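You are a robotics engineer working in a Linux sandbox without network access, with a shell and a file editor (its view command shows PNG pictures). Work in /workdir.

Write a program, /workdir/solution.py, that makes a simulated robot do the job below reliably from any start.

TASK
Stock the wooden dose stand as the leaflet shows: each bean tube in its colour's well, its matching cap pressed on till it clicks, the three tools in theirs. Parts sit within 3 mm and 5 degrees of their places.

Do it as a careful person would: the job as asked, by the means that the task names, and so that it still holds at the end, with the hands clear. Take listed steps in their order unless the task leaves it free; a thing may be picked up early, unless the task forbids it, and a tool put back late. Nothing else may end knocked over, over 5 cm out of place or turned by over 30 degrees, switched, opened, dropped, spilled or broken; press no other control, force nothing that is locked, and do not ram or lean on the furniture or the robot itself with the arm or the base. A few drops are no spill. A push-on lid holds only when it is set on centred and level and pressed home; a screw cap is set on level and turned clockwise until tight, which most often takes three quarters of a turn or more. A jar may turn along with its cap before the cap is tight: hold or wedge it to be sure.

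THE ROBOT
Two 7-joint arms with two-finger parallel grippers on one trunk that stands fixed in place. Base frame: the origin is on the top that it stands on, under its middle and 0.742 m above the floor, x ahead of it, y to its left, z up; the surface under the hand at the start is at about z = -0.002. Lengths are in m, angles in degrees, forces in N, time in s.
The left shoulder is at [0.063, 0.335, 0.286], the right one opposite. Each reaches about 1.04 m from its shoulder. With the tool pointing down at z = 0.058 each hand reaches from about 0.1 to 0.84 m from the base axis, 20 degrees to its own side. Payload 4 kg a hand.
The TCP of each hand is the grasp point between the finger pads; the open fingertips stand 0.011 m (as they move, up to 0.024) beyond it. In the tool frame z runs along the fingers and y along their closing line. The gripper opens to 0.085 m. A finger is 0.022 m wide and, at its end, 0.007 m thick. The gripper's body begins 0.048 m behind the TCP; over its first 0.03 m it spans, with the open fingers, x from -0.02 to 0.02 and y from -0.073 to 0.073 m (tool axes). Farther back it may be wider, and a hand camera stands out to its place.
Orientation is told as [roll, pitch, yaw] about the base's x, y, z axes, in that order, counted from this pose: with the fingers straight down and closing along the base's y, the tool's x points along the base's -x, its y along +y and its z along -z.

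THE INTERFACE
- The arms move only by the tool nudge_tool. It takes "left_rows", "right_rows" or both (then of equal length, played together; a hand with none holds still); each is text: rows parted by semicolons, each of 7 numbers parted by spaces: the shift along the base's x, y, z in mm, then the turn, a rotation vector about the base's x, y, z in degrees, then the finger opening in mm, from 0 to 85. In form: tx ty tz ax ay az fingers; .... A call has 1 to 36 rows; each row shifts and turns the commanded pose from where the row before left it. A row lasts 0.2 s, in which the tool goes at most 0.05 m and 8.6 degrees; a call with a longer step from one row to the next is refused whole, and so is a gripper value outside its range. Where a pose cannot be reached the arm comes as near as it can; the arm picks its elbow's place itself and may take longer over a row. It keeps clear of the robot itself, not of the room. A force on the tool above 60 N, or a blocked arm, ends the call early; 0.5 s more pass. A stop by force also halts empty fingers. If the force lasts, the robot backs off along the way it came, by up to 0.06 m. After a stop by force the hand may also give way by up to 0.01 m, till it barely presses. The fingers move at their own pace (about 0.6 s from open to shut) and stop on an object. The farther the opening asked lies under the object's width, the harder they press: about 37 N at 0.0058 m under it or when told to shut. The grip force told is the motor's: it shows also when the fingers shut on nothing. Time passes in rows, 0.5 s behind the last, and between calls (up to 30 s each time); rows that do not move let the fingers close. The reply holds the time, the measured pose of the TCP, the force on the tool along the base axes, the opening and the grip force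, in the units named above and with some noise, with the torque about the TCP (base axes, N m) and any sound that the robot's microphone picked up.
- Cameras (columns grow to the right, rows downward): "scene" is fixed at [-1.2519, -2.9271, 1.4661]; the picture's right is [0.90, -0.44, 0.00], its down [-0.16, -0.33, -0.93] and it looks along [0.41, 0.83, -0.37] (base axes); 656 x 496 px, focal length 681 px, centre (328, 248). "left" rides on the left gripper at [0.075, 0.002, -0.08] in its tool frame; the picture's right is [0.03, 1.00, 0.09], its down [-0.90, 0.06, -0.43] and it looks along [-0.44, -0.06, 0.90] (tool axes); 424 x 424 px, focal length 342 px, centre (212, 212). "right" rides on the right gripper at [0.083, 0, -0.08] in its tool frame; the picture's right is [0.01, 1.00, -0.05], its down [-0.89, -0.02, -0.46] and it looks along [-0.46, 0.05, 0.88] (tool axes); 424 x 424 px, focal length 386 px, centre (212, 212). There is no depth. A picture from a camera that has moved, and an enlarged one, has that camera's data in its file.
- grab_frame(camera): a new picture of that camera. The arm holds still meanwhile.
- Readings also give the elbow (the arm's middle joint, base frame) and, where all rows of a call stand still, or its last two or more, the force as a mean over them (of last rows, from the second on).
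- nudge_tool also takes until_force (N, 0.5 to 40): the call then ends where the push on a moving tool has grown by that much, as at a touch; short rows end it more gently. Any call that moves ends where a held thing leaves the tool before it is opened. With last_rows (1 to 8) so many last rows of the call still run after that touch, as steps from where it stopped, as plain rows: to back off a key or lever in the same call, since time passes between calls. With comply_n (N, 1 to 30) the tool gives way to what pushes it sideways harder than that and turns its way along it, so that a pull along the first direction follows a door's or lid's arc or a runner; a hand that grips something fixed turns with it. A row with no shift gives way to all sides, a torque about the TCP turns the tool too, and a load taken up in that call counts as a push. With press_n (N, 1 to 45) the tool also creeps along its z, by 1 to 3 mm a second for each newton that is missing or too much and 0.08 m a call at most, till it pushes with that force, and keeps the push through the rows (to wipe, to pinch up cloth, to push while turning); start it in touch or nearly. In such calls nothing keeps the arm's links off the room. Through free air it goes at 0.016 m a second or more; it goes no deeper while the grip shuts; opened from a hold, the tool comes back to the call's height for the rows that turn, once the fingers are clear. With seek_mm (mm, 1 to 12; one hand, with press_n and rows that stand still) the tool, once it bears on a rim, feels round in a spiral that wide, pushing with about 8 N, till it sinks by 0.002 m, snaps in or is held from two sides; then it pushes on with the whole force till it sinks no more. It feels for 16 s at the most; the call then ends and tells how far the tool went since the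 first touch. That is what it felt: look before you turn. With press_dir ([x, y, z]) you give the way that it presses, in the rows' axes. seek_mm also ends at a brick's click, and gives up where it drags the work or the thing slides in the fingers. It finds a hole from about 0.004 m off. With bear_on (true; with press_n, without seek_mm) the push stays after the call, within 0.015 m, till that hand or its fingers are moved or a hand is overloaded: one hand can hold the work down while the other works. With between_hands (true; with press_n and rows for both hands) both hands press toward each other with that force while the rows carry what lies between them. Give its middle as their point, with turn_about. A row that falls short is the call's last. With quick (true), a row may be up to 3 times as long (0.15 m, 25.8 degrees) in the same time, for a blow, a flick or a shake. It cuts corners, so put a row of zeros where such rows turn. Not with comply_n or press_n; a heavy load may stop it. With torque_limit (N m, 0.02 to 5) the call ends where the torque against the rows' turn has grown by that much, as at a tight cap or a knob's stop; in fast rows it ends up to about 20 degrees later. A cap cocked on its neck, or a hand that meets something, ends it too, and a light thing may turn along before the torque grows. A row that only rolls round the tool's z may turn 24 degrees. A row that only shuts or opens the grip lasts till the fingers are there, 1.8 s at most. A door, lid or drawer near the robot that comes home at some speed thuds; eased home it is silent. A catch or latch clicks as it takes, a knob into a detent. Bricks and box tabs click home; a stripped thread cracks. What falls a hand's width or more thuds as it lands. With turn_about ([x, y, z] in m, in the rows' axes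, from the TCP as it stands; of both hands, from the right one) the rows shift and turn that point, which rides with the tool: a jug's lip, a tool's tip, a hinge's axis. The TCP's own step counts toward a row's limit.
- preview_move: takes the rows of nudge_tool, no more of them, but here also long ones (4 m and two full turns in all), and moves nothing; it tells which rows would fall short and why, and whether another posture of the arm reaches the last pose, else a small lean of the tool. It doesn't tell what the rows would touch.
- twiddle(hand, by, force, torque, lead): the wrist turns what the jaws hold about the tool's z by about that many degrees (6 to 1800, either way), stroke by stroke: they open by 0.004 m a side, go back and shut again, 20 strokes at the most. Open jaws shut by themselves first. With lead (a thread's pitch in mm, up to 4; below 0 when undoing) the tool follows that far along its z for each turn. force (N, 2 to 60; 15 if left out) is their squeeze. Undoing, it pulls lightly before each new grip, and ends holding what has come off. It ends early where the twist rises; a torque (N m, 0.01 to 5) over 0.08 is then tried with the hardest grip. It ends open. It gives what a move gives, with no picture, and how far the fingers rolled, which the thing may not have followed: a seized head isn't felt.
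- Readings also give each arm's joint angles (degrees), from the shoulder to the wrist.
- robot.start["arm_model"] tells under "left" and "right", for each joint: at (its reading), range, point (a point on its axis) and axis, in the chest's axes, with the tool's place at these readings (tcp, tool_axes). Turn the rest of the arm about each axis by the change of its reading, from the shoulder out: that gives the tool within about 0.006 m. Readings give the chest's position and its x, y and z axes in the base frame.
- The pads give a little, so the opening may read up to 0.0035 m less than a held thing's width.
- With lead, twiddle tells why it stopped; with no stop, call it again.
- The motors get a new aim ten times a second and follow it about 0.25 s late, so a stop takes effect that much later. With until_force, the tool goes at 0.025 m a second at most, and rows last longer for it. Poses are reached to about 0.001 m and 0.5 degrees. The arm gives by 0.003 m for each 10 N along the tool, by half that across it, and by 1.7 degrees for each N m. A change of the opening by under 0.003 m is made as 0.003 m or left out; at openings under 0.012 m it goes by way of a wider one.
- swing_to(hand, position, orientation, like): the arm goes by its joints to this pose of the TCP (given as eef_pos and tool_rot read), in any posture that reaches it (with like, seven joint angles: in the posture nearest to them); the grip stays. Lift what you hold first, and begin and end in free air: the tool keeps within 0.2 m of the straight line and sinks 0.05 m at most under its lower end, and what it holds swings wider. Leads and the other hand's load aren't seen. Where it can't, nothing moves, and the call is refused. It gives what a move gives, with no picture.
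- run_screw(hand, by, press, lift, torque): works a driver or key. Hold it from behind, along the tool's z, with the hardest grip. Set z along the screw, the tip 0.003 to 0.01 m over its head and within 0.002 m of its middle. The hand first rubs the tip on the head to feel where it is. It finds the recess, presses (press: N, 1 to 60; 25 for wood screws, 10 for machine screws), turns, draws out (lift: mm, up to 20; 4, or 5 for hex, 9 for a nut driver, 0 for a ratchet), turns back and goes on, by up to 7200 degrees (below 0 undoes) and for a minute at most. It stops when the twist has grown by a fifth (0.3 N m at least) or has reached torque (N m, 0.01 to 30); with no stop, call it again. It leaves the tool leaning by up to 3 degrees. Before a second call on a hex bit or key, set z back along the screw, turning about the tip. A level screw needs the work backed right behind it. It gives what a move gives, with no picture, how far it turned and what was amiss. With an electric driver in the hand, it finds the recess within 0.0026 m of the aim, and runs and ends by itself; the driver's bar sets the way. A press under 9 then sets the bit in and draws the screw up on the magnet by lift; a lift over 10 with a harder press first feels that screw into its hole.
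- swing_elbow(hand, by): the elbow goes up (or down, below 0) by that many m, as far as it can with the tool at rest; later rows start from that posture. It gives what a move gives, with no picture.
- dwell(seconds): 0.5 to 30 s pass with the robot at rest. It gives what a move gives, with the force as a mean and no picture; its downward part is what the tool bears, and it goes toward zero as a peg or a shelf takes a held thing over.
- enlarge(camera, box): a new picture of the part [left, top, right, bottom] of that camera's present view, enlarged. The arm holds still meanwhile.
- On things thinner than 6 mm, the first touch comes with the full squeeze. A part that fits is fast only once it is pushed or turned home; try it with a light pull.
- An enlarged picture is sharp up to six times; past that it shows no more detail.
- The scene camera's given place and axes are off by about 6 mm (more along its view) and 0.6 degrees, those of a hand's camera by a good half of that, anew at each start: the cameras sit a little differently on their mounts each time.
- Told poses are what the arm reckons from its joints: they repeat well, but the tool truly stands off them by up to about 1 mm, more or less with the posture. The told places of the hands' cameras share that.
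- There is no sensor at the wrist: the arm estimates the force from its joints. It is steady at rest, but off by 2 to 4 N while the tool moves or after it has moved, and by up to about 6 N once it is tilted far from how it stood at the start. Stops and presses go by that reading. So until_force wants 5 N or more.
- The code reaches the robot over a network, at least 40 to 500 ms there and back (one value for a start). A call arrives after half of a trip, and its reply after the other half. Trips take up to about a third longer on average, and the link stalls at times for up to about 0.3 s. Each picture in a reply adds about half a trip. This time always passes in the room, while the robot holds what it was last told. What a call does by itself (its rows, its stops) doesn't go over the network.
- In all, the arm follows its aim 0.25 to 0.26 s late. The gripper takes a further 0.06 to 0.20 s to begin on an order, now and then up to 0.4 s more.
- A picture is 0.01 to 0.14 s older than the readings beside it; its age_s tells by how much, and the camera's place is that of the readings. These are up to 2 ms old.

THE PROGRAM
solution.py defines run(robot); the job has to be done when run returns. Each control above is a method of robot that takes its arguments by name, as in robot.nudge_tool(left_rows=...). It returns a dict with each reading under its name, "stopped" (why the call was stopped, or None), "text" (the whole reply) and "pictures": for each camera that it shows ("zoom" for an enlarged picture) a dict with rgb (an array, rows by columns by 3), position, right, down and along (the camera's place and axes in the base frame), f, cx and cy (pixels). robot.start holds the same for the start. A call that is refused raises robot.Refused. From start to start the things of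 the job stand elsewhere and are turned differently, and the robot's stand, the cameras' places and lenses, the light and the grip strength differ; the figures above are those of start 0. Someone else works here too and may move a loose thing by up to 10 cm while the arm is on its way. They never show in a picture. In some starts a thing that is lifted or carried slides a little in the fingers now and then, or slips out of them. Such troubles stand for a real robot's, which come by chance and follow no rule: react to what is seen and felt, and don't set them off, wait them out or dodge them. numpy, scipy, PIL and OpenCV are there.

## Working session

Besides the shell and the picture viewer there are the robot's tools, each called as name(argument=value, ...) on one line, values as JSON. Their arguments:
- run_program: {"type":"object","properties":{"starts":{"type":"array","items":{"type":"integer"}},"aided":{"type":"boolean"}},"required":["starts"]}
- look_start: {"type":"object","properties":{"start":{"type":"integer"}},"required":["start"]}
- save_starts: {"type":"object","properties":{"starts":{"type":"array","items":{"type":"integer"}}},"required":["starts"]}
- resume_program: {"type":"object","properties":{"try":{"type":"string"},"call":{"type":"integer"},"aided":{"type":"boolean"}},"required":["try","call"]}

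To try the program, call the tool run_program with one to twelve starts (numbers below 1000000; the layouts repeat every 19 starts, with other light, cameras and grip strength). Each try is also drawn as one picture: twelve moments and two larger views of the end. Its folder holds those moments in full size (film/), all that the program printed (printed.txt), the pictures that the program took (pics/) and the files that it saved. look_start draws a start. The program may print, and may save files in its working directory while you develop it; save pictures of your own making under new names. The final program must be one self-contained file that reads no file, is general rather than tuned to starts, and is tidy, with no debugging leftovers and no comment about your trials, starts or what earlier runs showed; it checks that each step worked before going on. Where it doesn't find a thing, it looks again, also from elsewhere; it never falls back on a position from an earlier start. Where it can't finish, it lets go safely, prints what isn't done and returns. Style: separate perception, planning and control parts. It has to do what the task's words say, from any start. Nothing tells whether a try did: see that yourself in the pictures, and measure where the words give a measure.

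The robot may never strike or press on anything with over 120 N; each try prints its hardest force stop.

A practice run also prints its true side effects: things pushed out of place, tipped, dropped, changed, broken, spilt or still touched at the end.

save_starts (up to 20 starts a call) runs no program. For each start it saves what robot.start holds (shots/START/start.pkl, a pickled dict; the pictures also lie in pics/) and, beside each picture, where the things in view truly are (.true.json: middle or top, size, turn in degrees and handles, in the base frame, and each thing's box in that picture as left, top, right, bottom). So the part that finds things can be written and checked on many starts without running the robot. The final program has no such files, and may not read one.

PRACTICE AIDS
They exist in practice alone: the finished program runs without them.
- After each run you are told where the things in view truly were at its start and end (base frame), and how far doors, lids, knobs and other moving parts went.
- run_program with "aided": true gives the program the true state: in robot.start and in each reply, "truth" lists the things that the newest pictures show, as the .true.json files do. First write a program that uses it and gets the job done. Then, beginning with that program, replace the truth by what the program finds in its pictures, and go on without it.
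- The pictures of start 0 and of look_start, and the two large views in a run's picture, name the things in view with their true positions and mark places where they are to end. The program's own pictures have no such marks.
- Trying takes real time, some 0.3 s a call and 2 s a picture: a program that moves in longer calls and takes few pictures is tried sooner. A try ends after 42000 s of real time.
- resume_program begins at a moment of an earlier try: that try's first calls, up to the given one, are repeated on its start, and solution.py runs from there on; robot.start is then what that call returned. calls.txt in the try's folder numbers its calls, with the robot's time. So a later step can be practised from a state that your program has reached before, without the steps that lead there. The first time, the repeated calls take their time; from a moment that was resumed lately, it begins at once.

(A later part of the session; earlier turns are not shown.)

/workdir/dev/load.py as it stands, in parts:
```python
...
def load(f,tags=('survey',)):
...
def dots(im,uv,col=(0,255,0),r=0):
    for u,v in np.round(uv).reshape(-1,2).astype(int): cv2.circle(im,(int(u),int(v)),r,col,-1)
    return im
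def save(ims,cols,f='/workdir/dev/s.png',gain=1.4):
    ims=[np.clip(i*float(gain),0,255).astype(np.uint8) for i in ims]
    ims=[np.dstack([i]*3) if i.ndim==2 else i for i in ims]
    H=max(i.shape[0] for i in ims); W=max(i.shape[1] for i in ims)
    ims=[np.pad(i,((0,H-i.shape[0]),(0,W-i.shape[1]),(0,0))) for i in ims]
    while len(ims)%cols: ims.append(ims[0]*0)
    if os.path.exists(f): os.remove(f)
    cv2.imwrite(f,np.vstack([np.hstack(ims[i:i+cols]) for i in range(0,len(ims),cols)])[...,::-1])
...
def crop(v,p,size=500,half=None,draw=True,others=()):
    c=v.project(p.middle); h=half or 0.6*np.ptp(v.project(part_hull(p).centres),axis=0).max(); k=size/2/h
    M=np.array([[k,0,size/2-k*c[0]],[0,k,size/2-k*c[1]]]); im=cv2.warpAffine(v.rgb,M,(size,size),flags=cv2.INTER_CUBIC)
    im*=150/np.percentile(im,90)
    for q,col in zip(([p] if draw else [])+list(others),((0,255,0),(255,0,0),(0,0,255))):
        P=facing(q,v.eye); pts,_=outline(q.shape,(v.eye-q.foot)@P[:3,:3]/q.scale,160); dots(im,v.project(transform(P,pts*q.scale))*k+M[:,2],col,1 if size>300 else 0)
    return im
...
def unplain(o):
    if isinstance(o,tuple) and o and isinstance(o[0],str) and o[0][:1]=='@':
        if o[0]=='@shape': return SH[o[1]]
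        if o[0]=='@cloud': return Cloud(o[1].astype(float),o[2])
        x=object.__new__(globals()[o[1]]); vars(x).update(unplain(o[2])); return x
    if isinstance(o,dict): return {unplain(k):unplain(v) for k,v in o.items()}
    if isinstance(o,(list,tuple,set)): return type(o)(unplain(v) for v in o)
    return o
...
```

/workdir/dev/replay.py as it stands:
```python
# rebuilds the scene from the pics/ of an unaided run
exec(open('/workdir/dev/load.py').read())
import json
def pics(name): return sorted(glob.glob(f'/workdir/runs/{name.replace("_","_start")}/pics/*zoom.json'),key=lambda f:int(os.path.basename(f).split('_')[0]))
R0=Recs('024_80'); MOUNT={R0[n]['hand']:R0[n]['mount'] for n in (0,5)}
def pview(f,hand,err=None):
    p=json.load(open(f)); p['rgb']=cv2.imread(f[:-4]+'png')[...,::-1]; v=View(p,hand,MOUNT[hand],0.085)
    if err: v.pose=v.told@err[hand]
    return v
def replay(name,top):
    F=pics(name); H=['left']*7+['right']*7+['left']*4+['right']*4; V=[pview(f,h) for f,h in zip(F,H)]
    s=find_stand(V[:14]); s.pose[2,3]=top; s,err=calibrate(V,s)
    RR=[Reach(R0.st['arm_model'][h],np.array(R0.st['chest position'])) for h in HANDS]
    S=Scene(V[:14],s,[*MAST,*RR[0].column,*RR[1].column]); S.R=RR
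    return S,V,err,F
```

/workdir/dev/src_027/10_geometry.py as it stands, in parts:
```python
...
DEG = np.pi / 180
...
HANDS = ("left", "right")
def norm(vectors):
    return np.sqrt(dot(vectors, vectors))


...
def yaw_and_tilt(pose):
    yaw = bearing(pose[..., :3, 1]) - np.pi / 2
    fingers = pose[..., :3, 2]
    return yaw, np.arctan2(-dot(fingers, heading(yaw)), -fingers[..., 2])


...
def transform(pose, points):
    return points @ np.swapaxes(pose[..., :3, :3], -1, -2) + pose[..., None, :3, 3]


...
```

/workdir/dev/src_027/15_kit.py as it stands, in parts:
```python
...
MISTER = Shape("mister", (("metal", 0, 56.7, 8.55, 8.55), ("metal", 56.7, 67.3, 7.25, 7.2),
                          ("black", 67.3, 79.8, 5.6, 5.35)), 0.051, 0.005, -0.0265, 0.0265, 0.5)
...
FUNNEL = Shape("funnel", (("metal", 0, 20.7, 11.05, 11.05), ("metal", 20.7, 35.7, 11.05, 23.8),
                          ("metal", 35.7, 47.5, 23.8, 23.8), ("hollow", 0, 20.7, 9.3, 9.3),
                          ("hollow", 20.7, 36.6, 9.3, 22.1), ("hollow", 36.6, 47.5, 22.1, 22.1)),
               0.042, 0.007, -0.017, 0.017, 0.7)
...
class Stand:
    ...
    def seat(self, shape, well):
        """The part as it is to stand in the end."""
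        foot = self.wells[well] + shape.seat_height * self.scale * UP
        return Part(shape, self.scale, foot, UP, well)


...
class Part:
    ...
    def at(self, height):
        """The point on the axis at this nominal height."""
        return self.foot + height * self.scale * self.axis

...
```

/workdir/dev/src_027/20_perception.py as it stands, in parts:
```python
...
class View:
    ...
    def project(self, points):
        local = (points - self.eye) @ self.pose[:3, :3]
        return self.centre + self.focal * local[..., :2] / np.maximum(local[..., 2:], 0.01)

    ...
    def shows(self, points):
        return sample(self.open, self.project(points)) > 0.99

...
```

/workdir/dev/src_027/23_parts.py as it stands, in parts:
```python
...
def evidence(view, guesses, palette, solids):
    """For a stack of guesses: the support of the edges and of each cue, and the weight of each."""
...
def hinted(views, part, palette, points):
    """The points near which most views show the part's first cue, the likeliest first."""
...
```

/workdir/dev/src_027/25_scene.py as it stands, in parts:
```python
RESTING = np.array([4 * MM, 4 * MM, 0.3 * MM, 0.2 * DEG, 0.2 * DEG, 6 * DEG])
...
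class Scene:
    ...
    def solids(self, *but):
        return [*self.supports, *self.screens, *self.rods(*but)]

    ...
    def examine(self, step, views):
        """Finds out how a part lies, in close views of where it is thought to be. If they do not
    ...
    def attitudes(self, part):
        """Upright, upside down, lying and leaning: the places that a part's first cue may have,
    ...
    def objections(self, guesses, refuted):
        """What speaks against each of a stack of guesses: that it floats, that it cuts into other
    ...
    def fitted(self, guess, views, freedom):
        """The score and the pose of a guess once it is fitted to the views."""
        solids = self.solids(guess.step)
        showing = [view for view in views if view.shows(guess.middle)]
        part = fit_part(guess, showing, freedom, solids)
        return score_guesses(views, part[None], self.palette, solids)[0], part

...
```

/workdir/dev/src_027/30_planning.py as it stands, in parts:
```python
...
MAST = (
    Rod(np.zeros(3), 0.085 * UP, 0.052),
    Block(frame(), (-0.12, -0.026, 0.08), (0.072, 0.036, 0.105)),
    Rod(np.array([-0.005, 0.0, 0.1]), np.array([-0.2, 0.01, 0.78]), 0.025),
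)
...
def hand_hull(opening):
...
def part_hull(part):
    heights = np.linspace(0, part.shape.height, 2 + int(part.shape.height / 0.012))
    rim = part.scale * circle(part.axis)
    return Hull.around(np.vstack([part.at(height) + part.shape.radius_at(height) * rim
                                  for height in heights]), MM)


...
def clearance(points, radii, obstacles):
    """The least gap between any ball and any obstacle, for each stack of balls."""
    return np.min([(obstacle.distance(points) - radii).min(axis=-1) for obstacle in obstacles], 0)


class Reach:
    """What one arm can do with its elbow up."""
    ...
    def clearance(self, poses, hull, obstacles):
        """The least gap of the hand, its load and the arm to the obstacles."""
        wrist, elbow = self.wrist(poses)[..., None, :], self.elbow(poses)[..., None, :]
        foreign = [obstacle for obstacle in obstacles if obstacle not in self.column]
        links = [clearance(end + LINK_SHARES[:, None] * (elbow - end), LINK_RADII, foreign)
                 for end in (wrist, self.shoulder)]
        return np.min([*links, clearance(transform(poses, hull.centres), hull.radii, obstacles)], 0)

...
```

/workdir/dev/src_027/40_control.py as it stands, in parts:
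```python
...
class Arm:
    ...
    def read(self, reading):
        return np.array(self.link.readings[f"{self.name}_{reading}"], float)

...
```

View /workdir/dev/s.png

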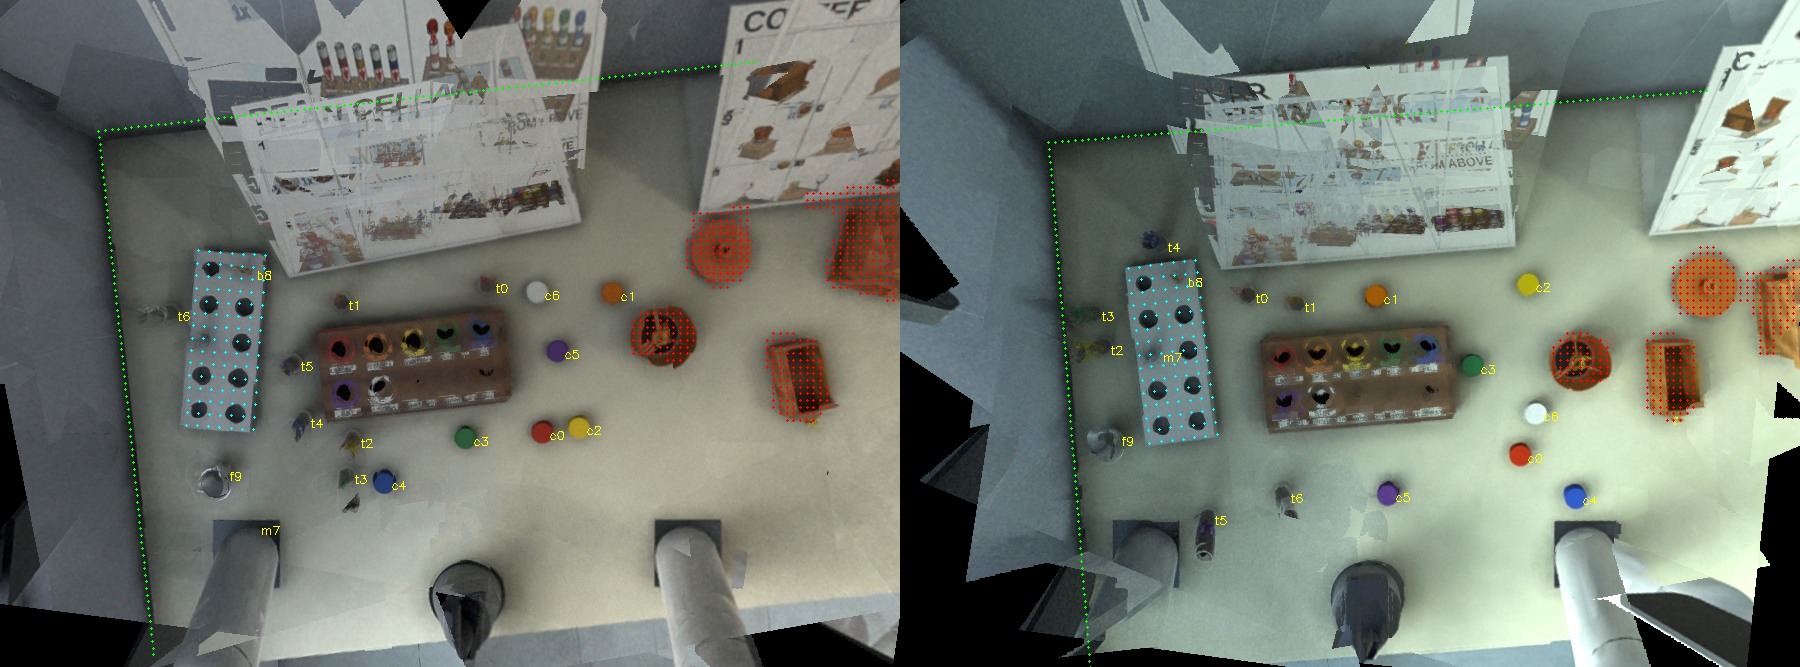

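```bash
cd /workdir && cat src/23_parts.py
```

```text
EDGE_TRUST = {"beans": 0.3, "glass": 0.7, "crease": 0.25}
VIEW_ANGLES = np.linspace(2, 178, 45) * DEG


def filled(shape, points, materials, skin=0.0):
    """Whether each point, in the part's frame, lies inside one of these materials."""
    heights, radii = points[..., 2], norm(points[..., :2])

    def inside(chosen, inset):
        sections = zip(shape.materials, shape.profile)
        return np.any([within(heights, bottom + inset / 9, top - inset / 9) & (material in chosen)
                       & (radii < np.interp(heights, (bottom, top), ends) - inset)
                       for material, (bottom, top, *ends) in sections], axis=0)

    return inside(materials, skin) & ~inside(["hollow"], -skin)


def spread_evenly(weights, count):
    """The indices of so many items, drawn at equal steps of their summed weight."""
    summed = np.cumsum(weights)
    return np.searchsorted(summed, (np.arange(count) + 0.5) / count * summed[-1])


def outline(shape, eye, count):
    """Points and tangents of the edges that an eye in the xz plane of the part's frame sees."""
    points, tangents, trust = [], [], []
    for material, (bottom, top, lower, upper) in zip(shape.materials, shape.profile):
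        for height, radius in ((bottom, lower), (top, upper)):
            around = heading(np.arange(0, 2 * np.pi, MM / radius))
            points.extend(height * UP + radius * around)
            tangents.extend(np.cross(UP, around))
            crease = shape is FUNNEL and 0 < height < shape.height
            trust += [EDGE_TRUST.get("crease" if crease else material, 1.0)] * len(around)
        slope = (upper - lower) / (top - bottom)
        cosine = (lower + slope * (eye[2] - bottom)) / eye[0]
        for side in (-1, 1) if abs(cosine) < 1 and material != "hollow" else ():
            out = heading(side * np.arccos(cosine))
            line = np.linspace(bottom * UP + lower * out, top * UP + upper * out,
                               int((top - bottom) / MM))
            points.extend(line)
            tangents.extend([unit(UP + slope * out)] * len(line))
        trust += [EDGE_TRUST.get(material, 1.0)] * (len(points) - len(trust))
    points, tangents = np.array(points), np.array(tangents)
    toward = unit(eye - points)
    sight = points + np.r_[0.5:45:0.9, 45:100:8][:, None, None] * MM * toward
    seen = ~filled(shape, sight, shape.cues, MM / 4).any(axis=0)
    chosen = spread_evenly(seen * norm(np.cross(tangents, toward)) * trust, count)
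    return points[chosen], tangents[chosen]


def patches(shape, eye, count):
    """For each telling material: points on it that the eye sees, and how much of it shows."""
    middle = shape.height / 2 * UP
    along, side = unit(middle - eye), np.array([0.0, 1.0, 0.0])
    plane = middle + lattice(np.arange(-60, 61, 2), np.arange(-26, 27, 2)) * MM @ [
        np.cross(along, side), side]
    rays = plane + np.arange(-60, 61, 2)[:, None, None] * MM * unit(plane - eye)
    spots, shares = [], []
    for cue in shape.cues:
        opaque = shape.cues if cue == "beans" else shape.materials
        struck = rays[filled(shape, rays, opaque).argmax(axis=0), np.arange(len(plane))]
        inset = ndimage.distance_transform_edt(filled(shape, struck, [cue]).reshape(61, 27)).ravel()
        spots.append(struck[spread_evenly(np.minimum(inset, 2) ** 2, count)])
        shares.append(ramp(inset.sum(), 0, 80))
    return spots, shares


@lru_cache(maxsize=None)
def templates(shape, near):
    """The outline and the patches for each of the view angles."""
    eyes = shape.height / 2 * UP + (0.17 if near else 0.5) * turned(0, VIEW_ANGLES)[:, :, 2]
    rows = [(*outline(shape, eye, 48), *patches(shape, eye, 10)) for eye in eyes]
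    return [np.array(column) for column in zip(*rows)]


def facing(part, eye):
    """The part's frame, turned about its axis so that x points toward the eye."""
    side = unit(np.cross(part.axis, eye - part.foot))
    return frame(np.stack([np.cross(side, part.axis), side, part.axis], axis=-1), part.foot)


def hue_and_saturation(rgb):
    red, green, blue = np.moveaxis(rgb, -1, 0)
    return (np.arctan2(np.sqrt(3) * (green - blue), 2 * red - green - blue),
            (largest(rgb) + largest(-rgb)) / (largest(rgb) + 12))


class Palette:
    """The colours of the wells' rings in this light."""

    def __init__(self, views, stand):
        rings = np.nanmedian(overlay(views, stand.rings), axis=1)
        self.balance = rings[WHITE].mean() / rings[WHITE]
        self.hues, _ = hue_and_saturation(rings[:WHITE] * self.balance)
        # The table and the beans are brownish, so warm hues have to be stronger to count.
        self.palest = np.where(np.cos(self.hues - 25 * DEG) > 0.5, 0.27, 0.125)

    def confirms(self, stand, views, solids):
        """Whether the views show the edges and the colours of the rings where they should be."""
        edges, colours = [0.0] * 5, [1.0] * 3
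        for view in views:
            edges.extend(view.edge_support(*stand_outline(stand, view, solids)))
            for well, ring in enumerate(stand.rings):
                seen = view.shows(ring) & in_sight(ring, view.eye, solids)
                colours.extend(self.likeness(view, view.project(ring), "plastic", well)[seen])
        return np.mean(edges) > 0.48 and np.mean(colours) > 0.5

    def busy(self, view):
        """One where a picture shows anything but the bare table: edges, colour or darkness."""
        _, saturation = hue_and_saturation(view.smooth * self.balance)
        slope = np.hypot(*norm(np.array(view.gradients)))
        marked = ((slope > 0.06) | (saturation > 0.33) | (view.shade < 0.4)).astype(np.float32)
        return cv2.erode(cv2.dilate(marked, np.ones((15, 15))), np.ones((13, 13)))

    def likeness(self, view, pixels, material, well):
        """From 0 to 1: how much each pixel looks like this material of the part for a well."""
        hue, saturation = hue_and_saturation(sample(view.smooth, pixels) * self.balance)
        shade, plain = sample(view.shade, pixels), ramp(saturation, 0.45, 0.28)
        if material == "metal":
            return plain
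        if material == "black":
            return plain * ramp(shade, 0.75, 0.45)
        if material == "beans":
            return ramp(saturation, 0.6, 0.4) * ramp(shade, 0.92, 0.62)
        if material == "wood":
            return (ramp(np.abs(hue - 33 * DEG), 30 * DEG, 15 * DEG) * ramp(saturation, 0.1, 0.22)
                    * ramp(saturation, 0.65, 0.5) * ramp(shade, 0.18, 0.3))
        if well == WHITE:
            darkest = 0.28 if material == "label" else 0.42
            return plain * ramp(shade, darkest, darkest + 0.2)
        off = np.abs(wrap(hue[..., None] - self.hues))
        lead = np.delete(off, well, axis=-1).min(axis=-1) - off[..., well]
        return (ramp(lead, -6 * DEG, 6 * DEG) * ramp(off[..., well], 35 * DEG, 20 * DEG)
                * ramp(saturation / self.palest[well], 1, 1.75))


def evidence(view, guesses, palette, solids):
    """For a stack of guesses: the support of the edges and of each cue, and the weight of each."""
    toward = view.eye - guesses.middle
    near = np.median(norm(toward)) < 0.28
    index = np.abs(angle_between(guesses.axis, toward)[:, None] - VIEW_ANGLES).argmin(axis=1)
    edges, tangents, spots, shares = (column[index] for column in templates(guesses.shape, near))
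    poses = facing(guesses, view.eye)
    points = [transform(poses, local * guesses.scale) for local in (edges, *spots.swapaxes(0, 1))]
    reach, steps = (1, 24) if len(index) == 1 else (1 + near, 1)
    values = [view.edge_support(points[0], tangents @ poses[:, :3, :3].swapaxes(1, 2), reach)]
    values += [palette.likeness(view, view.project(spot), cue, guesses.well)
               for spot, cue in zip(points[1:], guesses.shape.cues)]
    if guesses.shape is CAP and guesses.well != WHITE:
        around = view.project(1.5 * points[0][:, ::4] - 0.5 * guesses.middle[:, None])
        spill = palette.likeness(view, around, "plastic", guesses.well).mean(axis=1, keepdims=True)
        values[1] *= ramp(spill, 0.9, 0.55)
    weights = [view.shows(group) & in_sight(group, view.eye, solids, steps) for group in points]
    shares = np.column_stack([np.ones(len(index)), shares]).T
    return (shares * [(value * weight).mean(axis=1) for value, weight in zip(values, weights)],
            shares * [weight.mean(axis=1) for weight in weights])


def score_guesses(views, guesses, palette, solids, screens=()):
    """How well the views bear out each of a stack of guesses; about 1 for a clear part. It may
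    be sunk into the solids and hidden behind the screens."""
    levels = np.array([[CUE_LEVELS[cue]] for cue in guesses.shape.cues])
    support, weight = totals = np.zeros((2, 1 + len(levels), len(guesses.foot)))
    for view in views:
        hopeful = support[0] > 0.3 * (weight[0] - 1.4)
        shown = np.flatnonzero(hopeful & view.shows(guesses.middle))
        for first in range(0, len(shown), 2000):
            batch = shown[first:first + 2000]
            batch = batch[in_sight(guesses[batch].middle, view.eye, screens, 8)]
            if len(batch):
                totals[:, :, batch] += evidence(view, guesses[batch], palette, solids)
    edges = support[0] / (np.maximum(weight[0], 0.55 * min(len(views), 3)) + 0.1)
    cues = (support[1:] / levels + 0.04) / (weight[1:] + 0.05)
    agreement = np.interp(cues, (0.25, 0.9, 2), (0, 0.97, 1.15)).prod(axis=0)
    return edges * agreement / guesses.shape.clear_score


def hinted(views, part, palette, points):
    """The points near which most views show the part's first cue, the likeliest first."""
    total, count = np.zeros((2, len(points)))
    for view in views:
        pixels = np.moveaxis(np.mgrid[:view.rgb.shape[0]:2, :view.rgb.shape[1]:2][::-1], 0, -1)
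        cue = palette.likeness(view, pixels, part.shape.cues[0], part.well)
        size = 1 + 2 * int(part.radius / 2 * view.focal / max(view.eye[2] - 0.04, 0.1))
        hint = blur(ndimage.maximum_filter(cue, size), size / 4) * palette.busy(view)[::2, ::2]
        shown = np.flatnonzero(total > 0.5 * count - 1.3)
        shown = shown[view.shows(points[shown])]
        total[shown] += sample(hint, view.project(points[shown]) / 2)
        count[shown] += 1
    share = total / (count + 0.2)
    return points[np.argsort(-share)[:np.sum(share > 0.4)]]


def leaders(guesses, scores, count):
    """The best of a stack of guesses, without those that lie close to a better one."""
    order, chosen = np.argsort(-scores), []
    while len(order) and len(chosen) < count and scores[order[0]] > 0.5 * scores.max():
        chosen.append(order[0])
        order = order[guesses[order].distance_to(guesses[order[0]]) > 6 * MM]
    return guesses[np.array(chosen, int)]


def scattered(guesses, spread, count):
    """Copies of each guess, shifted and turned at random along and about the base's axes."""
    guesses = guesses[np.repeat(np.arange(len(guesses.foot)), count)]
    noise = np.random.default_rng(0).normal(0, spread, (len(guesses.foot), 6))
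    axes = unit(guesses.axis + np.cross(noise[:, 3:], guesses.axis))
    feet = guesses.middle + noise[:, :3] - guesses.shape.height / 2 * guesses.scale * axes
    return replace(guesses, foot=feet, axis=axes)


def skin(guesses):
    """Points all over each of a stack of guesses."""
    shape = guesses.shape
    points = [height * UP + shape.radius_at(height) * circle(UP, 8)
              for height in np.linspace(0, shape.height, 5 if shape.is_slender else 2)]
    poses = facing(guesses, guesses.foot + UP + (MM, 0, 0))
    return transform(poses, np.vstack([*points, shape.height * UP]) * guesses.scale)


def right_way_round(cap, views, solids, former_axis):
    """The cap, turned over if the face that was taken for its top is hollow: unevenly lit and
    darker than its rim. Where the views leave it open, its former axis holds."""
    around = circle(cap.axis, 36)
    rings = np.multiply.outer((0.22, 0.45, 0.67, 0.83, 1.09), CAP_BORE * cap.scale * around)
    votes = -0.05 * dot(cap.axis, former_axis)
    for view in views:
        toward = unit(view.eye - cap.middle)
        side = dot(toward, cap.axis)
        points = rings + (cap.top if side > 0 else cap.foot)
        seen = view.shows(points[-1]) & in_sight(points[-1], view.eye, solids)
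        if abs(side) > 0.3 and seen.mean() > 0.9:
            *face, rim = np.log(largest(view.colours(points)) + 10)
            darker = np.mean((rim - face[-1])[np.abs(around @ toward) < 0.55])
            uneven = np.ptp(np.quantile(face, (0.1, 0.9)))
            votes += side * (min(darker + uneven, 0.6) - 0.3)
    return cap.flipped if votes > 0 else cap


def lying_slope(shape):
    """How far the axis rises from foot to top when a part lies on its side."""
    return max(np.arctan2(shape.profile[:, 3] - shape.profile[0, 2], shape.profile[:, 1]).max(), 0)


def part_edges(part, view, window, solids):
    """Measures a part's outline in one view."""
    pose = facing(part, view.eye)
    points, tangents = outline(part.shape, (view.eye - part.foot) @ pose[:3, :3] / part.scale, 240)
    points, tangents = transform(pose, points * part.scale), tangents @ pose[:3, :3].T
    across, offsets, weights = view.edge_offsets(points, tangents, window)
    return points, across, offsets, weights * in_sight(points, view.eye, solids)


def fit_part(part, views, spread, solids):
    """Shifts and turns a part, about as far as the spread along and about the base's axes allows,
    till its outline lies on the edges in the views."""
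    taken = np.zeros(6)
    for window in np.geomspace(4 * MM, MM, 5):
        pivot, rows = part.grip, [np.zeros((0, 8))]
        for view in views:
            points, across, offsets, weights = part_edges(part, view, window, solids)
            levers = np.cross(points - pivot, across)
            rows.append(np.column_stack([across, levers, offsets, weights]))
        rows = np.vstack(rows)
        step = robust_step(rows[:, :6], rows[:, 6], rows[:, 7], window / 3, spread, taken)
        taken += step
        part = part.moved(pivoted(Rotation.from_rotvec(step[3:]).as_matrix(), pivot, step[:3]))
    return part


def follow_load(part, view, stand, yaw, felt):
    """A held part after it may have slid between the pads, judged by the edges that run round it
    and are not those of the stand behind it. A view along its axis tells little. Its height may
    have been felt."""
    pose, axes = facing(part, view.eye), turned(yaw)
    points, tangents = outline(part.shape, (view.eye - part.foot) @ pose[:3, :3] / part.scale, 200)
    rims = tangents[:, 2] == 0
    weights = 1.0 + (points[rims, 2] == 0)
    points = (transform(pose, points[rims] * part.scale) - part.grip) @ axes
    tangents = tangents[rims] @ pose[:3, :3].T
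    if part.shape.is_slender:
        weights *= (tangents @ axes[:, 1]) ** 2
    slant = angle_between(view.eye - part.middle, part.axis)
    weights *= np.interp(slant, (5 * DEG, 12 * DEG), (0.4, 1.0)) / weights.sum()
    free = np.ones_like(view.open)
    for well in view.project(well_outline(stand)[0]).reshape(len(WELLS), -1, 2):
        cv2.polylines(free, [np.round(well).astype(np.int32)], True, 0.3, 7)
    span = np.arange(-7.5, 7.6, 0.75) * MM
    shifts = lattice(span, [0.0], [0.0] if felt else span)
    best = (-np.inf, part)
    for angle in np.arange(-9, 9.1, 0.75) * DEG:
        turn = turned(0, angle)
        places = part.grip + (points @ turn.T + shifts[:, None]) @ axes.T
        support = view.edge_support(places, tangents) * sample(free, view.project(places))
        slip = np.hypot(norm(shifts) / 0.025, angle / (30 * DEG))
        scores = support @ weights - slip ** 2 - np.minimum(slip, 0.08)
        if scores.max() > best[0]:
            motion = pivoted(axes @ turn @ axes.T, part.grip, axes @ shifts[scores.argmax()])
            best = (scores.max(), part.moved(motion))
    return best[1]
```

```bash
cd /workdir && cat >> dev/replay.py <<'E'
def rcached(n):
    S,err=pickle.load(open(f'/workdir/dev/cache/r{n}.pkl','rb')); S=unplain(S)
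    S.R=[Reach(R0.st['arm_model'][h],np.array(R0.st['chest position'])) for h in HANDS]; S.posts=[*MAST,*S.R[0].column,*S.R[1].column]
    F=pics(n); fl=json.load(open(F[0]))['f']
    def V(i):
        v=pview(F[i],'left' if abs(json.load(open(F[i]))['f']-fl)<0.01 else 'right',err); v.n=i; return v
    return S,V,F
E
cat > /tmp/t2.py <<'E'
exec(open('/workdir/dev/replay.py').read())
S,V,F=rcached('029_162'); p=S.parts[FUNNEL,9]; c=replace(p,foot=p.foot+(0.025,0.005,0)); ims=[]; I=[]
for i in range(14,len(F)):
    v=V(i)
    if v.shows(p.middle) or v.shows(np.array([.297,.393,.016])):
        I.append(i); im=crop(v,c,240,half=v.f*0.075/norm(v.eye-c.middle) if hasattr(v,'f') else 70,draw=False); cv2.putText(im,f'{i} {v.hand[0]} {os.path.basename(F[i])[:4]}',(4,16),0,0.55,(255,255,0),1); ims.append(im)
print(len(F),I); save(ims[:24],8,gain=1.2)
E
python3 /tmp/t2.py
```

```text
167 [22, 23, 24, 25, 34, 35, 82, 83, 84, 85, 86, 87, 88, 89, 90, 91, 92, 93, 94, 95, 96, 97, 98, 99, 100, 101, 102, 103, 104, 105, 106, 107, 108, 109, 110, 111, 112, 113, 114, 115, 116, 117, 118, 119, 120, 121, 122, 131, 132, 133, 134, 135, 136, 137, 138, 139, 140, 141, 142, 143, 144, 145, 146, 147, 148, 149, 150, 151, 152, 153, 154, 155, 156, 157, 158, 159, 160, 161, 162]
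```

View /workdir/dev/s.png

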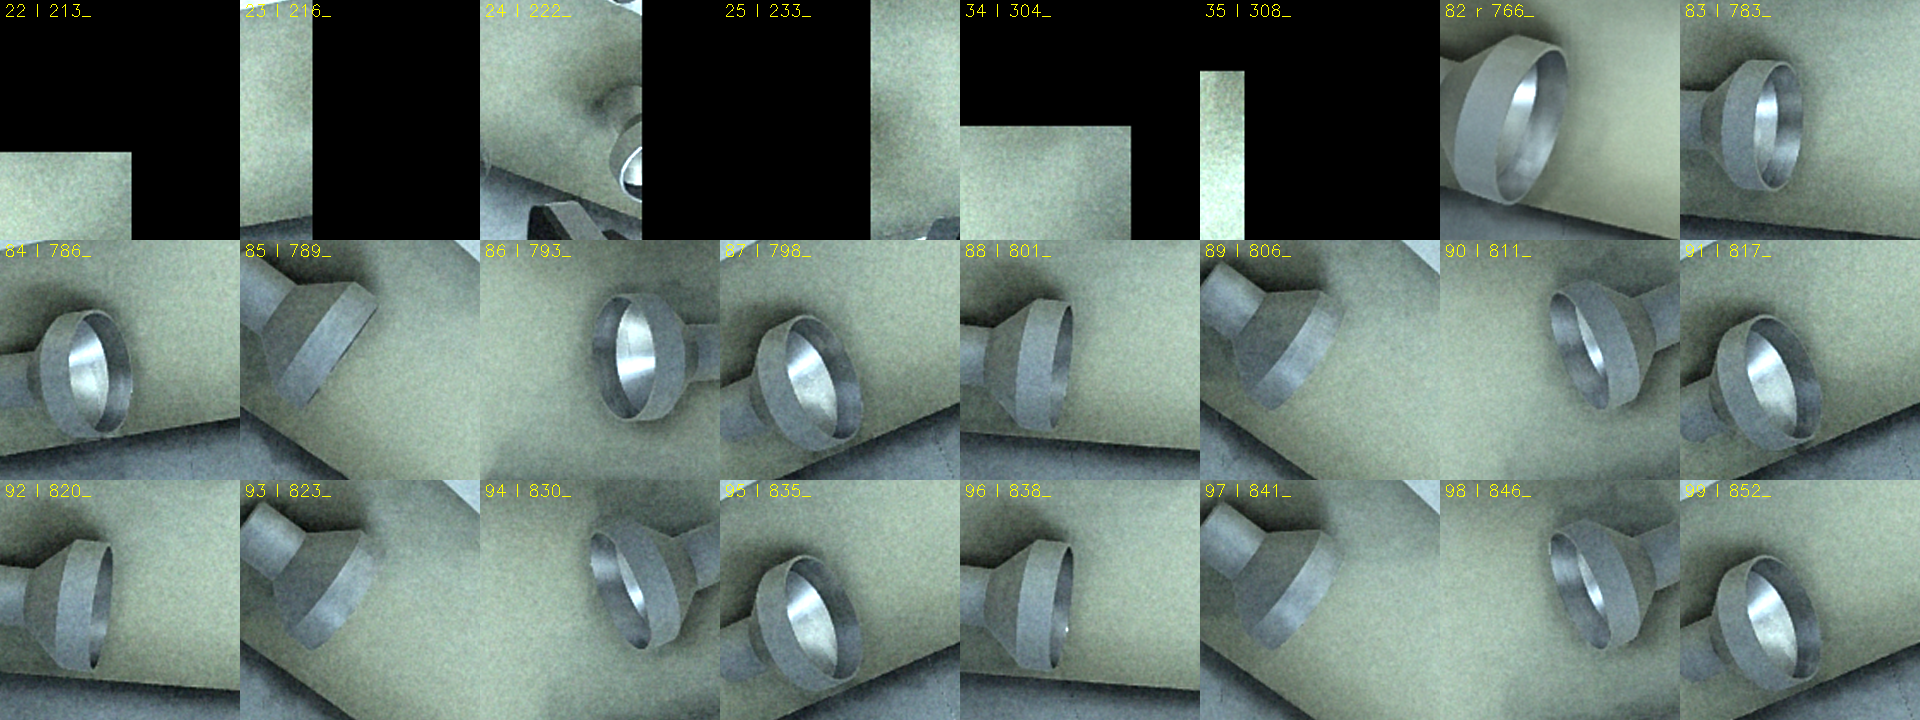

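```bash
cd /workdir && cat > /tmp/t2.py <<'E'
exec(open('/workdir/dev/replay.py').read())
S,V,F=rcached('029_162'); p=S.parts[FUNNEL,9]; ims=[]
for i in range(22,84):
    v=V(i); T=v.told@np.linalg.inv(MOUNT[v.hand]); h=hand_hull(0.045); g=clearance(transform(T,h.centres),h.radii,[p.rod])
    if g<0.16: print(i,v.hand,os.path.basename(F[i])[:4],T[:3,3].round(3),(np.array(yaw_and_tilt(T))/DEG).round(),'gap %.3f'%g)
for i in (22,24,25,34,35,38,39,66,67,82):
    v=V(i); im=v.rgb.copy(); dots(im,v.project(part_hull(p).centres),(0,255,0),0); dots(im,v.project(np.array([[.297,.393,.016]])),(255,0,0),2); cv2.putText(im,f'{i}',(4,16),0,0.55,(255,255,0),1); ims.append(cv2.resize(im,(380,380)))
save(ims,5,gain=1.3)
E
python3 /tmp/t2.py
```

```text
34 left 304_ [0.381 0.389 0.143] [ 52. -10.] gap 0.116
35 left 308_ [0.381 0.389 0.084] [ 52. -10.] gap 0.084
38 left 338_ [0.436 0.406 0.142] [-260.  -10.] gap 0.156
39 left 342_ [0.436 0.405 0.084] [-260.  -10.] gap 0.133
66 right 609_ [0.14  0.247 0.139] [-185.  -20.] gap 0.134
67 right 613_ [0.139 0.245 0.079] [-185.  -20.] gap 0.102
82 right 766_ [0.258 0.369 0.088] [-245.   -8.] gap 0.021
83 left 783_ [0.265 0.357 0.17 ] [-261.    2.] gap 0.101
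```

View /workdir/dev/s.png

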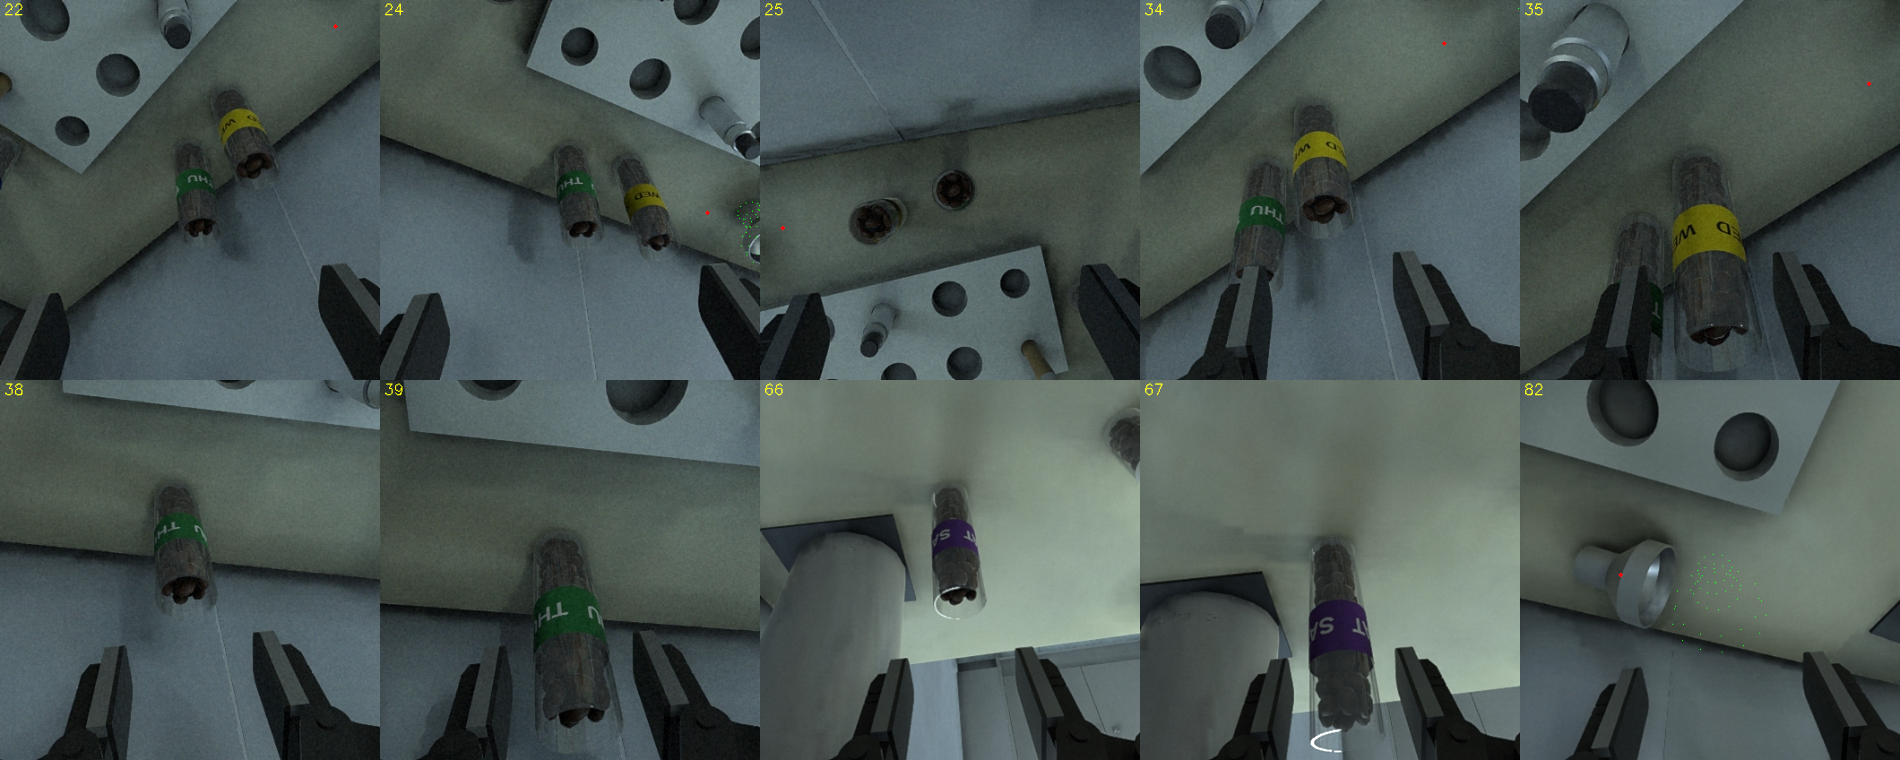

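```bash
cd /workdir; sed -n '735,767p' runs/029_start162/calls.txt | tr '\n' ';'; cat > /tmp/t3.py <<'E'
exec(open('/workdir/dev/replay.py').read())
S,V,F=rcached('029_158'); st=(MISTER,7); bad=S.parts.pop(st); S.doubtful=set(); W=[V(i) for i in range(22)]
true=replace(S.stand.seat(*st),foot=np.array([.3915,.388,.042-.039]))
print('false',bad.foot,bad.axis,S.fitted(bad,W,RESTING)[0],S.objections(bad[None],[]))
s,t=S.fitted(true,W,RESTING); print('true',s,t.foot,S.objections(t[None],[]))
for places,axes,fr,d in list(S.attitudes(true))[:1]:
    print('nearest place',norm(places-t.at(MISTER.cue_height)).min()); h=hinted(W,true,S.palette,places); print(len(h),'nearest hinted',norm(h-t.at(MISTER.cue_height)).min())
ims=[]
for v in W:
    if v.shows(t.middle):
        s,w=evidence(v,t[None],S.palette,S.solids()); print(v.n,(s/(w+1e-9)).ravel().round(2),w.ravel().round(2)); ims.append(crop(v,t,240))
for v in W+[V(i) for i in range(22,26)]:
    if v.shows(bad.middle):
        s,w=evidence(v,bad[None],S.palette,S.solids()); print('bad',v.n,(s/(w+1e-9)).ravel().round(2),w.ravel().round(2)); ims.append(crop(v,bad,240))
save(ims,8,gain=1.2)
S.parts[st]=bad; print(S.examine(st,[V(i) for i in range(22,26)]), st in S.parts and (S.parts[st].foot,S.parts[st].axis,S.fitted(S.parts[st],[V(i) for i in range(22,26)],RESTING)[0]))
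E
python3 /tmp/t3.py
cat > solution.py <<'E'
def run(robot):
    def show(r): print([(t['centre'],t['tilt']) for t in r.get('truth',[]) if 'funnel' in t['name']])
    print(robot.start.get('right_eef_pos'),robot.start.get('left_eef_pos'))
    show(robot.grab_frame(camera='scene')); show(robot.enlarge(camera='scene',box=[260,230,400,340])); show(robot.grab_frame(camera='right')); show(robot.grab_frame(camera='left'))
E
```

```text
735 1024.5 s nudge_tool;736 1024.6 s enlarge;737 1035.7 s nudge_tool;738 1036.7 s swing_to;739 1041.2 s nudge_tool;740 1042.0 s nudge_tool;741 1042.2 s enlarge;742 1044.5 s nudge_tool;743 1045.4 s nudge_tool;744 1045.5 s enlarge;745 1047.7 s nudge_tool;746 1049.0 s swing_to;747 1049.9 s nudge_tool;748 1050.7 s nudge_tool;749 1050.9 s enlarge;750 1054.2 s nudge_tool;751 1055.9 s swing_to;752 1057.9 s nudge_tool;753 1058.8 s nudge_tool;754 1058.9 s enlarge;755 1073.5 s nudge_tool;756 1074.4 s swing_to;757 1078.7 s nudge_tool;758 1079.5 s nudge_tool;759 1079.7 s enlarge;760 1082.0 s nudge_tool;761 1082.9 s nudge_tool;762 1083.0 s enlarge;763 1085.5 s nudge_tool;764 1086.4 s nudge_tool;765 1086.5 s enlarge;766 1089.2 s nudge_tool;767 1090.6 s swing_to;false [0.10980482 0.28172411 0.0038132 ] [0.00974178 0.99995252 0.00024801] 0.8638200390350433 [0.07857063]
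true 0.6555526578836167 [0.39191585 0.38738433 0.00290071] [0.]
nearest place 0.0008914636903369216
38446 nearest hinted 0.0008914636903369216
0 [0.48 0.91 1.  ] [0.83 0.69 0.9 ]
1 [0.47 1.   1.  ] [0.83 0.75 0.8 ]
2 [0.35 1.   1.  ] [0.81 0.7  0.9 ]
3 [0.31 1.   1.  ] [0.83 0.75 0.8 ]
4 [0.44 1.   1.  ] [0.81 0.69 0.9 ]
6 [0.02 0.84 1.  ] [0.83 0.69 0.9 ]
18 [0.17 0.   1.  ] [0.25 0.   0.6 ]
bad 0 [0.42 0.7  1.  ] [0.77 0.44 1.  ]
bad 3 [0.4  0.76 1.  ] [0.77 0.4  0.8 ]
bad 4 [0.48 0.77 1.  ] [0.77 0.44 1.  ]
bad 5 [0.52 0.74 1.  ] [0.71 0.44 1.  ]
bad 12 [0.55 0.   1.  ] [0.46 0.   0.8 ]
bad 15 [0.49 0.94 1.  ] [0.79 0.35 1.  ]
bad 19 [0.63 0.   1.  ] [0.44 0.   0.7 ]
True (array([0.41331089, 0.14660006, 0.11527094]), array([-0.27276486, -0.10557028, -0.95627101]), np.float64(1.3824253860929374))
```

View /workdir/dev/s.png

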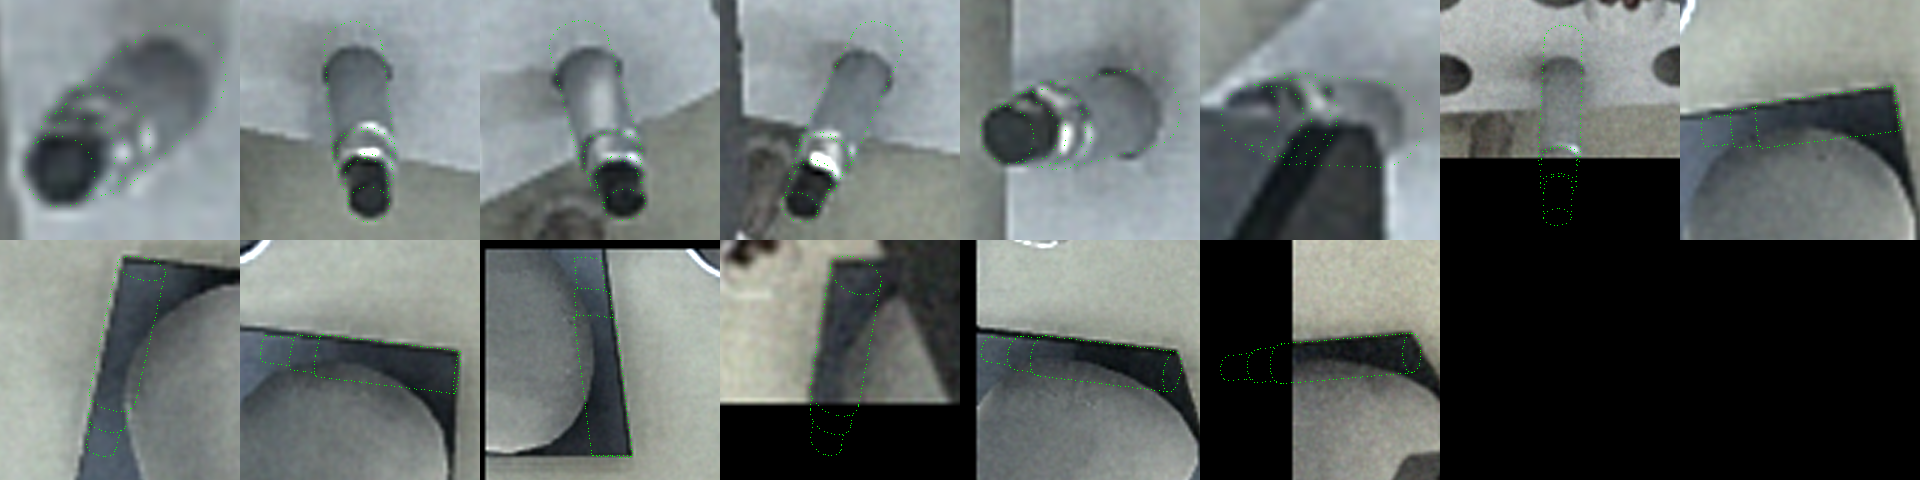

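```bash
cd /workdir && grep -n enlarge runs/029_start162/calls.txt | sed -n '80,84p'; n=$(grep enlarge runs/029_start162/calls.txt | sed -n '83p' | cut -d' ' -f1); sed -n "$((n-24)),$((n))p" runs/029_start162/calls.txt | tr '\n' ';'
```

```text
663:663 923.8 s enlarge
675:675 938.9 s enlarge
690:690 955.2 s enlarge
710:710 984.1 s enlarge
727:727 1011.0 s enlarge
686 951.9 s nudge_tool;687 953.1 s nudge_tool;688 954.2 s nudge_tool;689 955.0 s nudge_tool;690 955.2 s enlarge;691 956.6 s swing_to;692 959.3 s nudge_tool;693 962.4 s nudge_tool;694 963.2 s nudge_tool;695 964.1 s nudge_tool;696 964.9 s nudge_tool;697 965.9 s nudge_tool;698 966.7 s nudge_tool;699 967.6 s nudge_tool;700 968.8 s nudge_tool;701 971.6 s nudge_tool;702 972.9 s swing_to;703 974.6 s nudge_tool;704 975.8 s swing_to;705 977.6 s nudge_tool;706 978.8 s swing_to;707 981.5 s nudge_tool;708 983.1 s nudge_tool;709 984.0 s nudge_tool;710 984.1 s enlarge;
```

resume_program(try="029_start162", call=700, aided=true)

```text
start 162: the program ran to its end; ended at 970 s after 4 calls; force stops 0; side effects: none; picture: runs/030_start162/film.png
truly, at the start (base frame, m): bean tube middle [0.458, 0.179, 0.047], turned 8.0 degrees; bean tube middle [0.445, 0.105, 0.047], turned 136.0 degrees; bean tube middle [0.38, 0.395, 0.047], turned -88.0 degrees; bean tube middle [0.43, 0.41, 0.047], turned -58.0 degrees; bean tube middle [0.534, 0.31, 0.047], turned 116.0 degrees; bean tube middle [0.125, 0.239, 0.047], turned 20.0 degrees; bean tube middle [0.159, 0.126, 0.047], turned -39.0 degrees; bean mister middle [0.37, 0.318, 0.043], turned -24.0 degrees; grinder brush middle [0.481, 0.279, 0.056], turned -19.0 degrees; dosing funnel middle [0.244, 0.378, 0.022], turned -154.0 degrees; tube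 cap middle [0.218, -0.23, 0.006], turned -21.0 degrees; tube cap middle [0.456, -0.014, 0.006], turned -148.0 degrees; tube cap middle [0.474, -0.242, 0.006], turned 89.0 degrees; tube cap middle [0.353, -0.159, 0.006], turned -140.0 degrees; tube cap middle [0.155, -0.313, 0.006], turned 143.0 degrees; tube cap middle [0.282, -0.254, 0.006], turned -52.0 degrees
truly, at the end (base frame, m): bean tube middle [0.364, 0.124, 0.06], turned -10.0 degrees; bean tube middle [0.368, 0.07, 0.06], turned 46.0 degrees; bean tube middle [0.373, 0.017, 0.06], turned -52.0 degrees; bean tube middle [0.377, -0.037, 0.06], turned -71.0 degrees; bean tube middle [0.381, -0.09, 0.06], turned 32.0 degrees; bean tube middle [0.302, 0.119, 0.06], turned 25.0 degrees; bean tube middle [0.306, 0.065, 0.06], turned -21.0 degrees; grinder brush middle [0.481, 0.279, 0.056], turned -19.0 degrees; dosing funnel middle [0.244, 0.378, 0.022], turned -154.0 degrees; tube cap middle [0.364, 0.124, 0.107], turned -30.0 degrees; tube cap middle [0.368, 0.07, 0.107], turned 158.0 degrees; tube cap middle [0.373, 0.017, 0.107], turned 113.0 degrees; tube cap middle [0.377, -0.037, 0.107], turned -152.0 degrees; tube cap middle [0.381, -0.09, 0.107], turned 161.0 degrees; tube cap middle [0.302, 0.119, 0.107], turned -159.0 degrees; tube cap middle [0.306, 0.065, 0.107], turned -4.0 degrees
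[0.3064, 0.0657, 0.168] [0.539, 0.1922, 0.6503]
[([0.244, 0.378, 0.022], 0)]
[([0.244, 0.378, 0.022], 0)]
[([0.244, 0.378, 0.022], 0)]
[([0.244, 0.378, 0.022], 0)]
```

resume_program(try="029_start162", call=706, aided=true)

```text
start 162: the program ran to its end; ended at 980 s after 4 calls; force stops 0; side effects: none; picture: runs/031_start162/film.png
truly, at the start (base frame, m): bean tube middle [0.458, 0.179, 0.047], turned 8.0 degrees; bean tube middle [0.445, 0.105, 0.047], turned 136.0 degrees; bean tube middle [0.38, 0.395, 0.047], turned -88.0 degrees; bean tube middle [0.43, 0.41, 0.047], turned -58.0 degrees; bean tube middle [0.534, 0.31, 0.047], turned 116.0 degrees; bean tube middle [0.125, 0.239, 0.047], turned 20.0 degrees; bean tube middle [0.159, 0.126, 0.047], turned -39.0 degrees; bean mister middle [0.37, 0.318, 0.043], turned -24.0 degrees; grinder brush middle [0.481, 0.279, 0.056], turned -19.0 degrees; dosing funnel middle [0.244, 0.378, 0.022], turned -154.0 degrees; tube cap middle [0.218, -0.23, 0.006], turned -21.0 degrees; tube cap middle [0.456, -0.014, 0.006], turned -148.0 degrees; tube cap middle [0.474, -0.242, 0.006], turned 89.0 degrees; tube cap middle [0.353, -0.159, 0.006], turned -140.0 degrees; tube cap middle [0.155, -0.313, 0.006], turned 143.0 degrees; tube cap middle [0.282, -0.254, 0.006], turned -52.0 degrees
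truly, at the end (base frame, m): bean tube middle [0.364, 0.124, 0.06], turned -10.0 degrees; bean tube middle [0.368, 0.07, 0.06], turned 46.0 degrees; bean tube middle [0.373, 0.017, 0.06], turned -52.0 degrees; bean tube middle [0.377, -0.037, 0.06], turned -71.0 degrees; bean tube middle [0.381, -0.09, 0.06], turned 32.0 degrees; bean tube middle [0.302, 0.119, 0.06], turned 25.0 degrees; bean tube middle [0.306, 0.065, 0.06], turned -21.0 degrees; bean mister middle [0.37, 0.318, 0.043], turned -24.0 degrees; grinder brush middle [0.481, 0.279, 0.056], turned -19.0 degrees; dosing funnel middle [0.244, 0.378, 0.022], turned -154.0 degrees; tube cap middle [0.364, 0.124, 0.107], turned -30.0 degrees; tube cap middle [0.368, 0.07, 0.107], turned 158.0 degrees; tube cap middle [0.373, 0.017, 0.107], turned 113.0 degrees; tube cap middle [0.377, -0.037, 0.107], turned -152.0 degrees; tube cap middle [0.381, -0.09, 0.107], turned 161.0 degrees; tube holder middle [0.373, 0.292, 0.009], turned -83.0 degrees
[0.2502, 0.2549, 0.1679] [0.5389, 0.1922, 0.6504]
[([0.244, 0.378, 0.022], 0)]
[([0.244, 0.378, 0.022], 0)]
[([0.244, 0.378, 0.022], 0)]
[([0.244, 0.378, 0.022], 0)]
```

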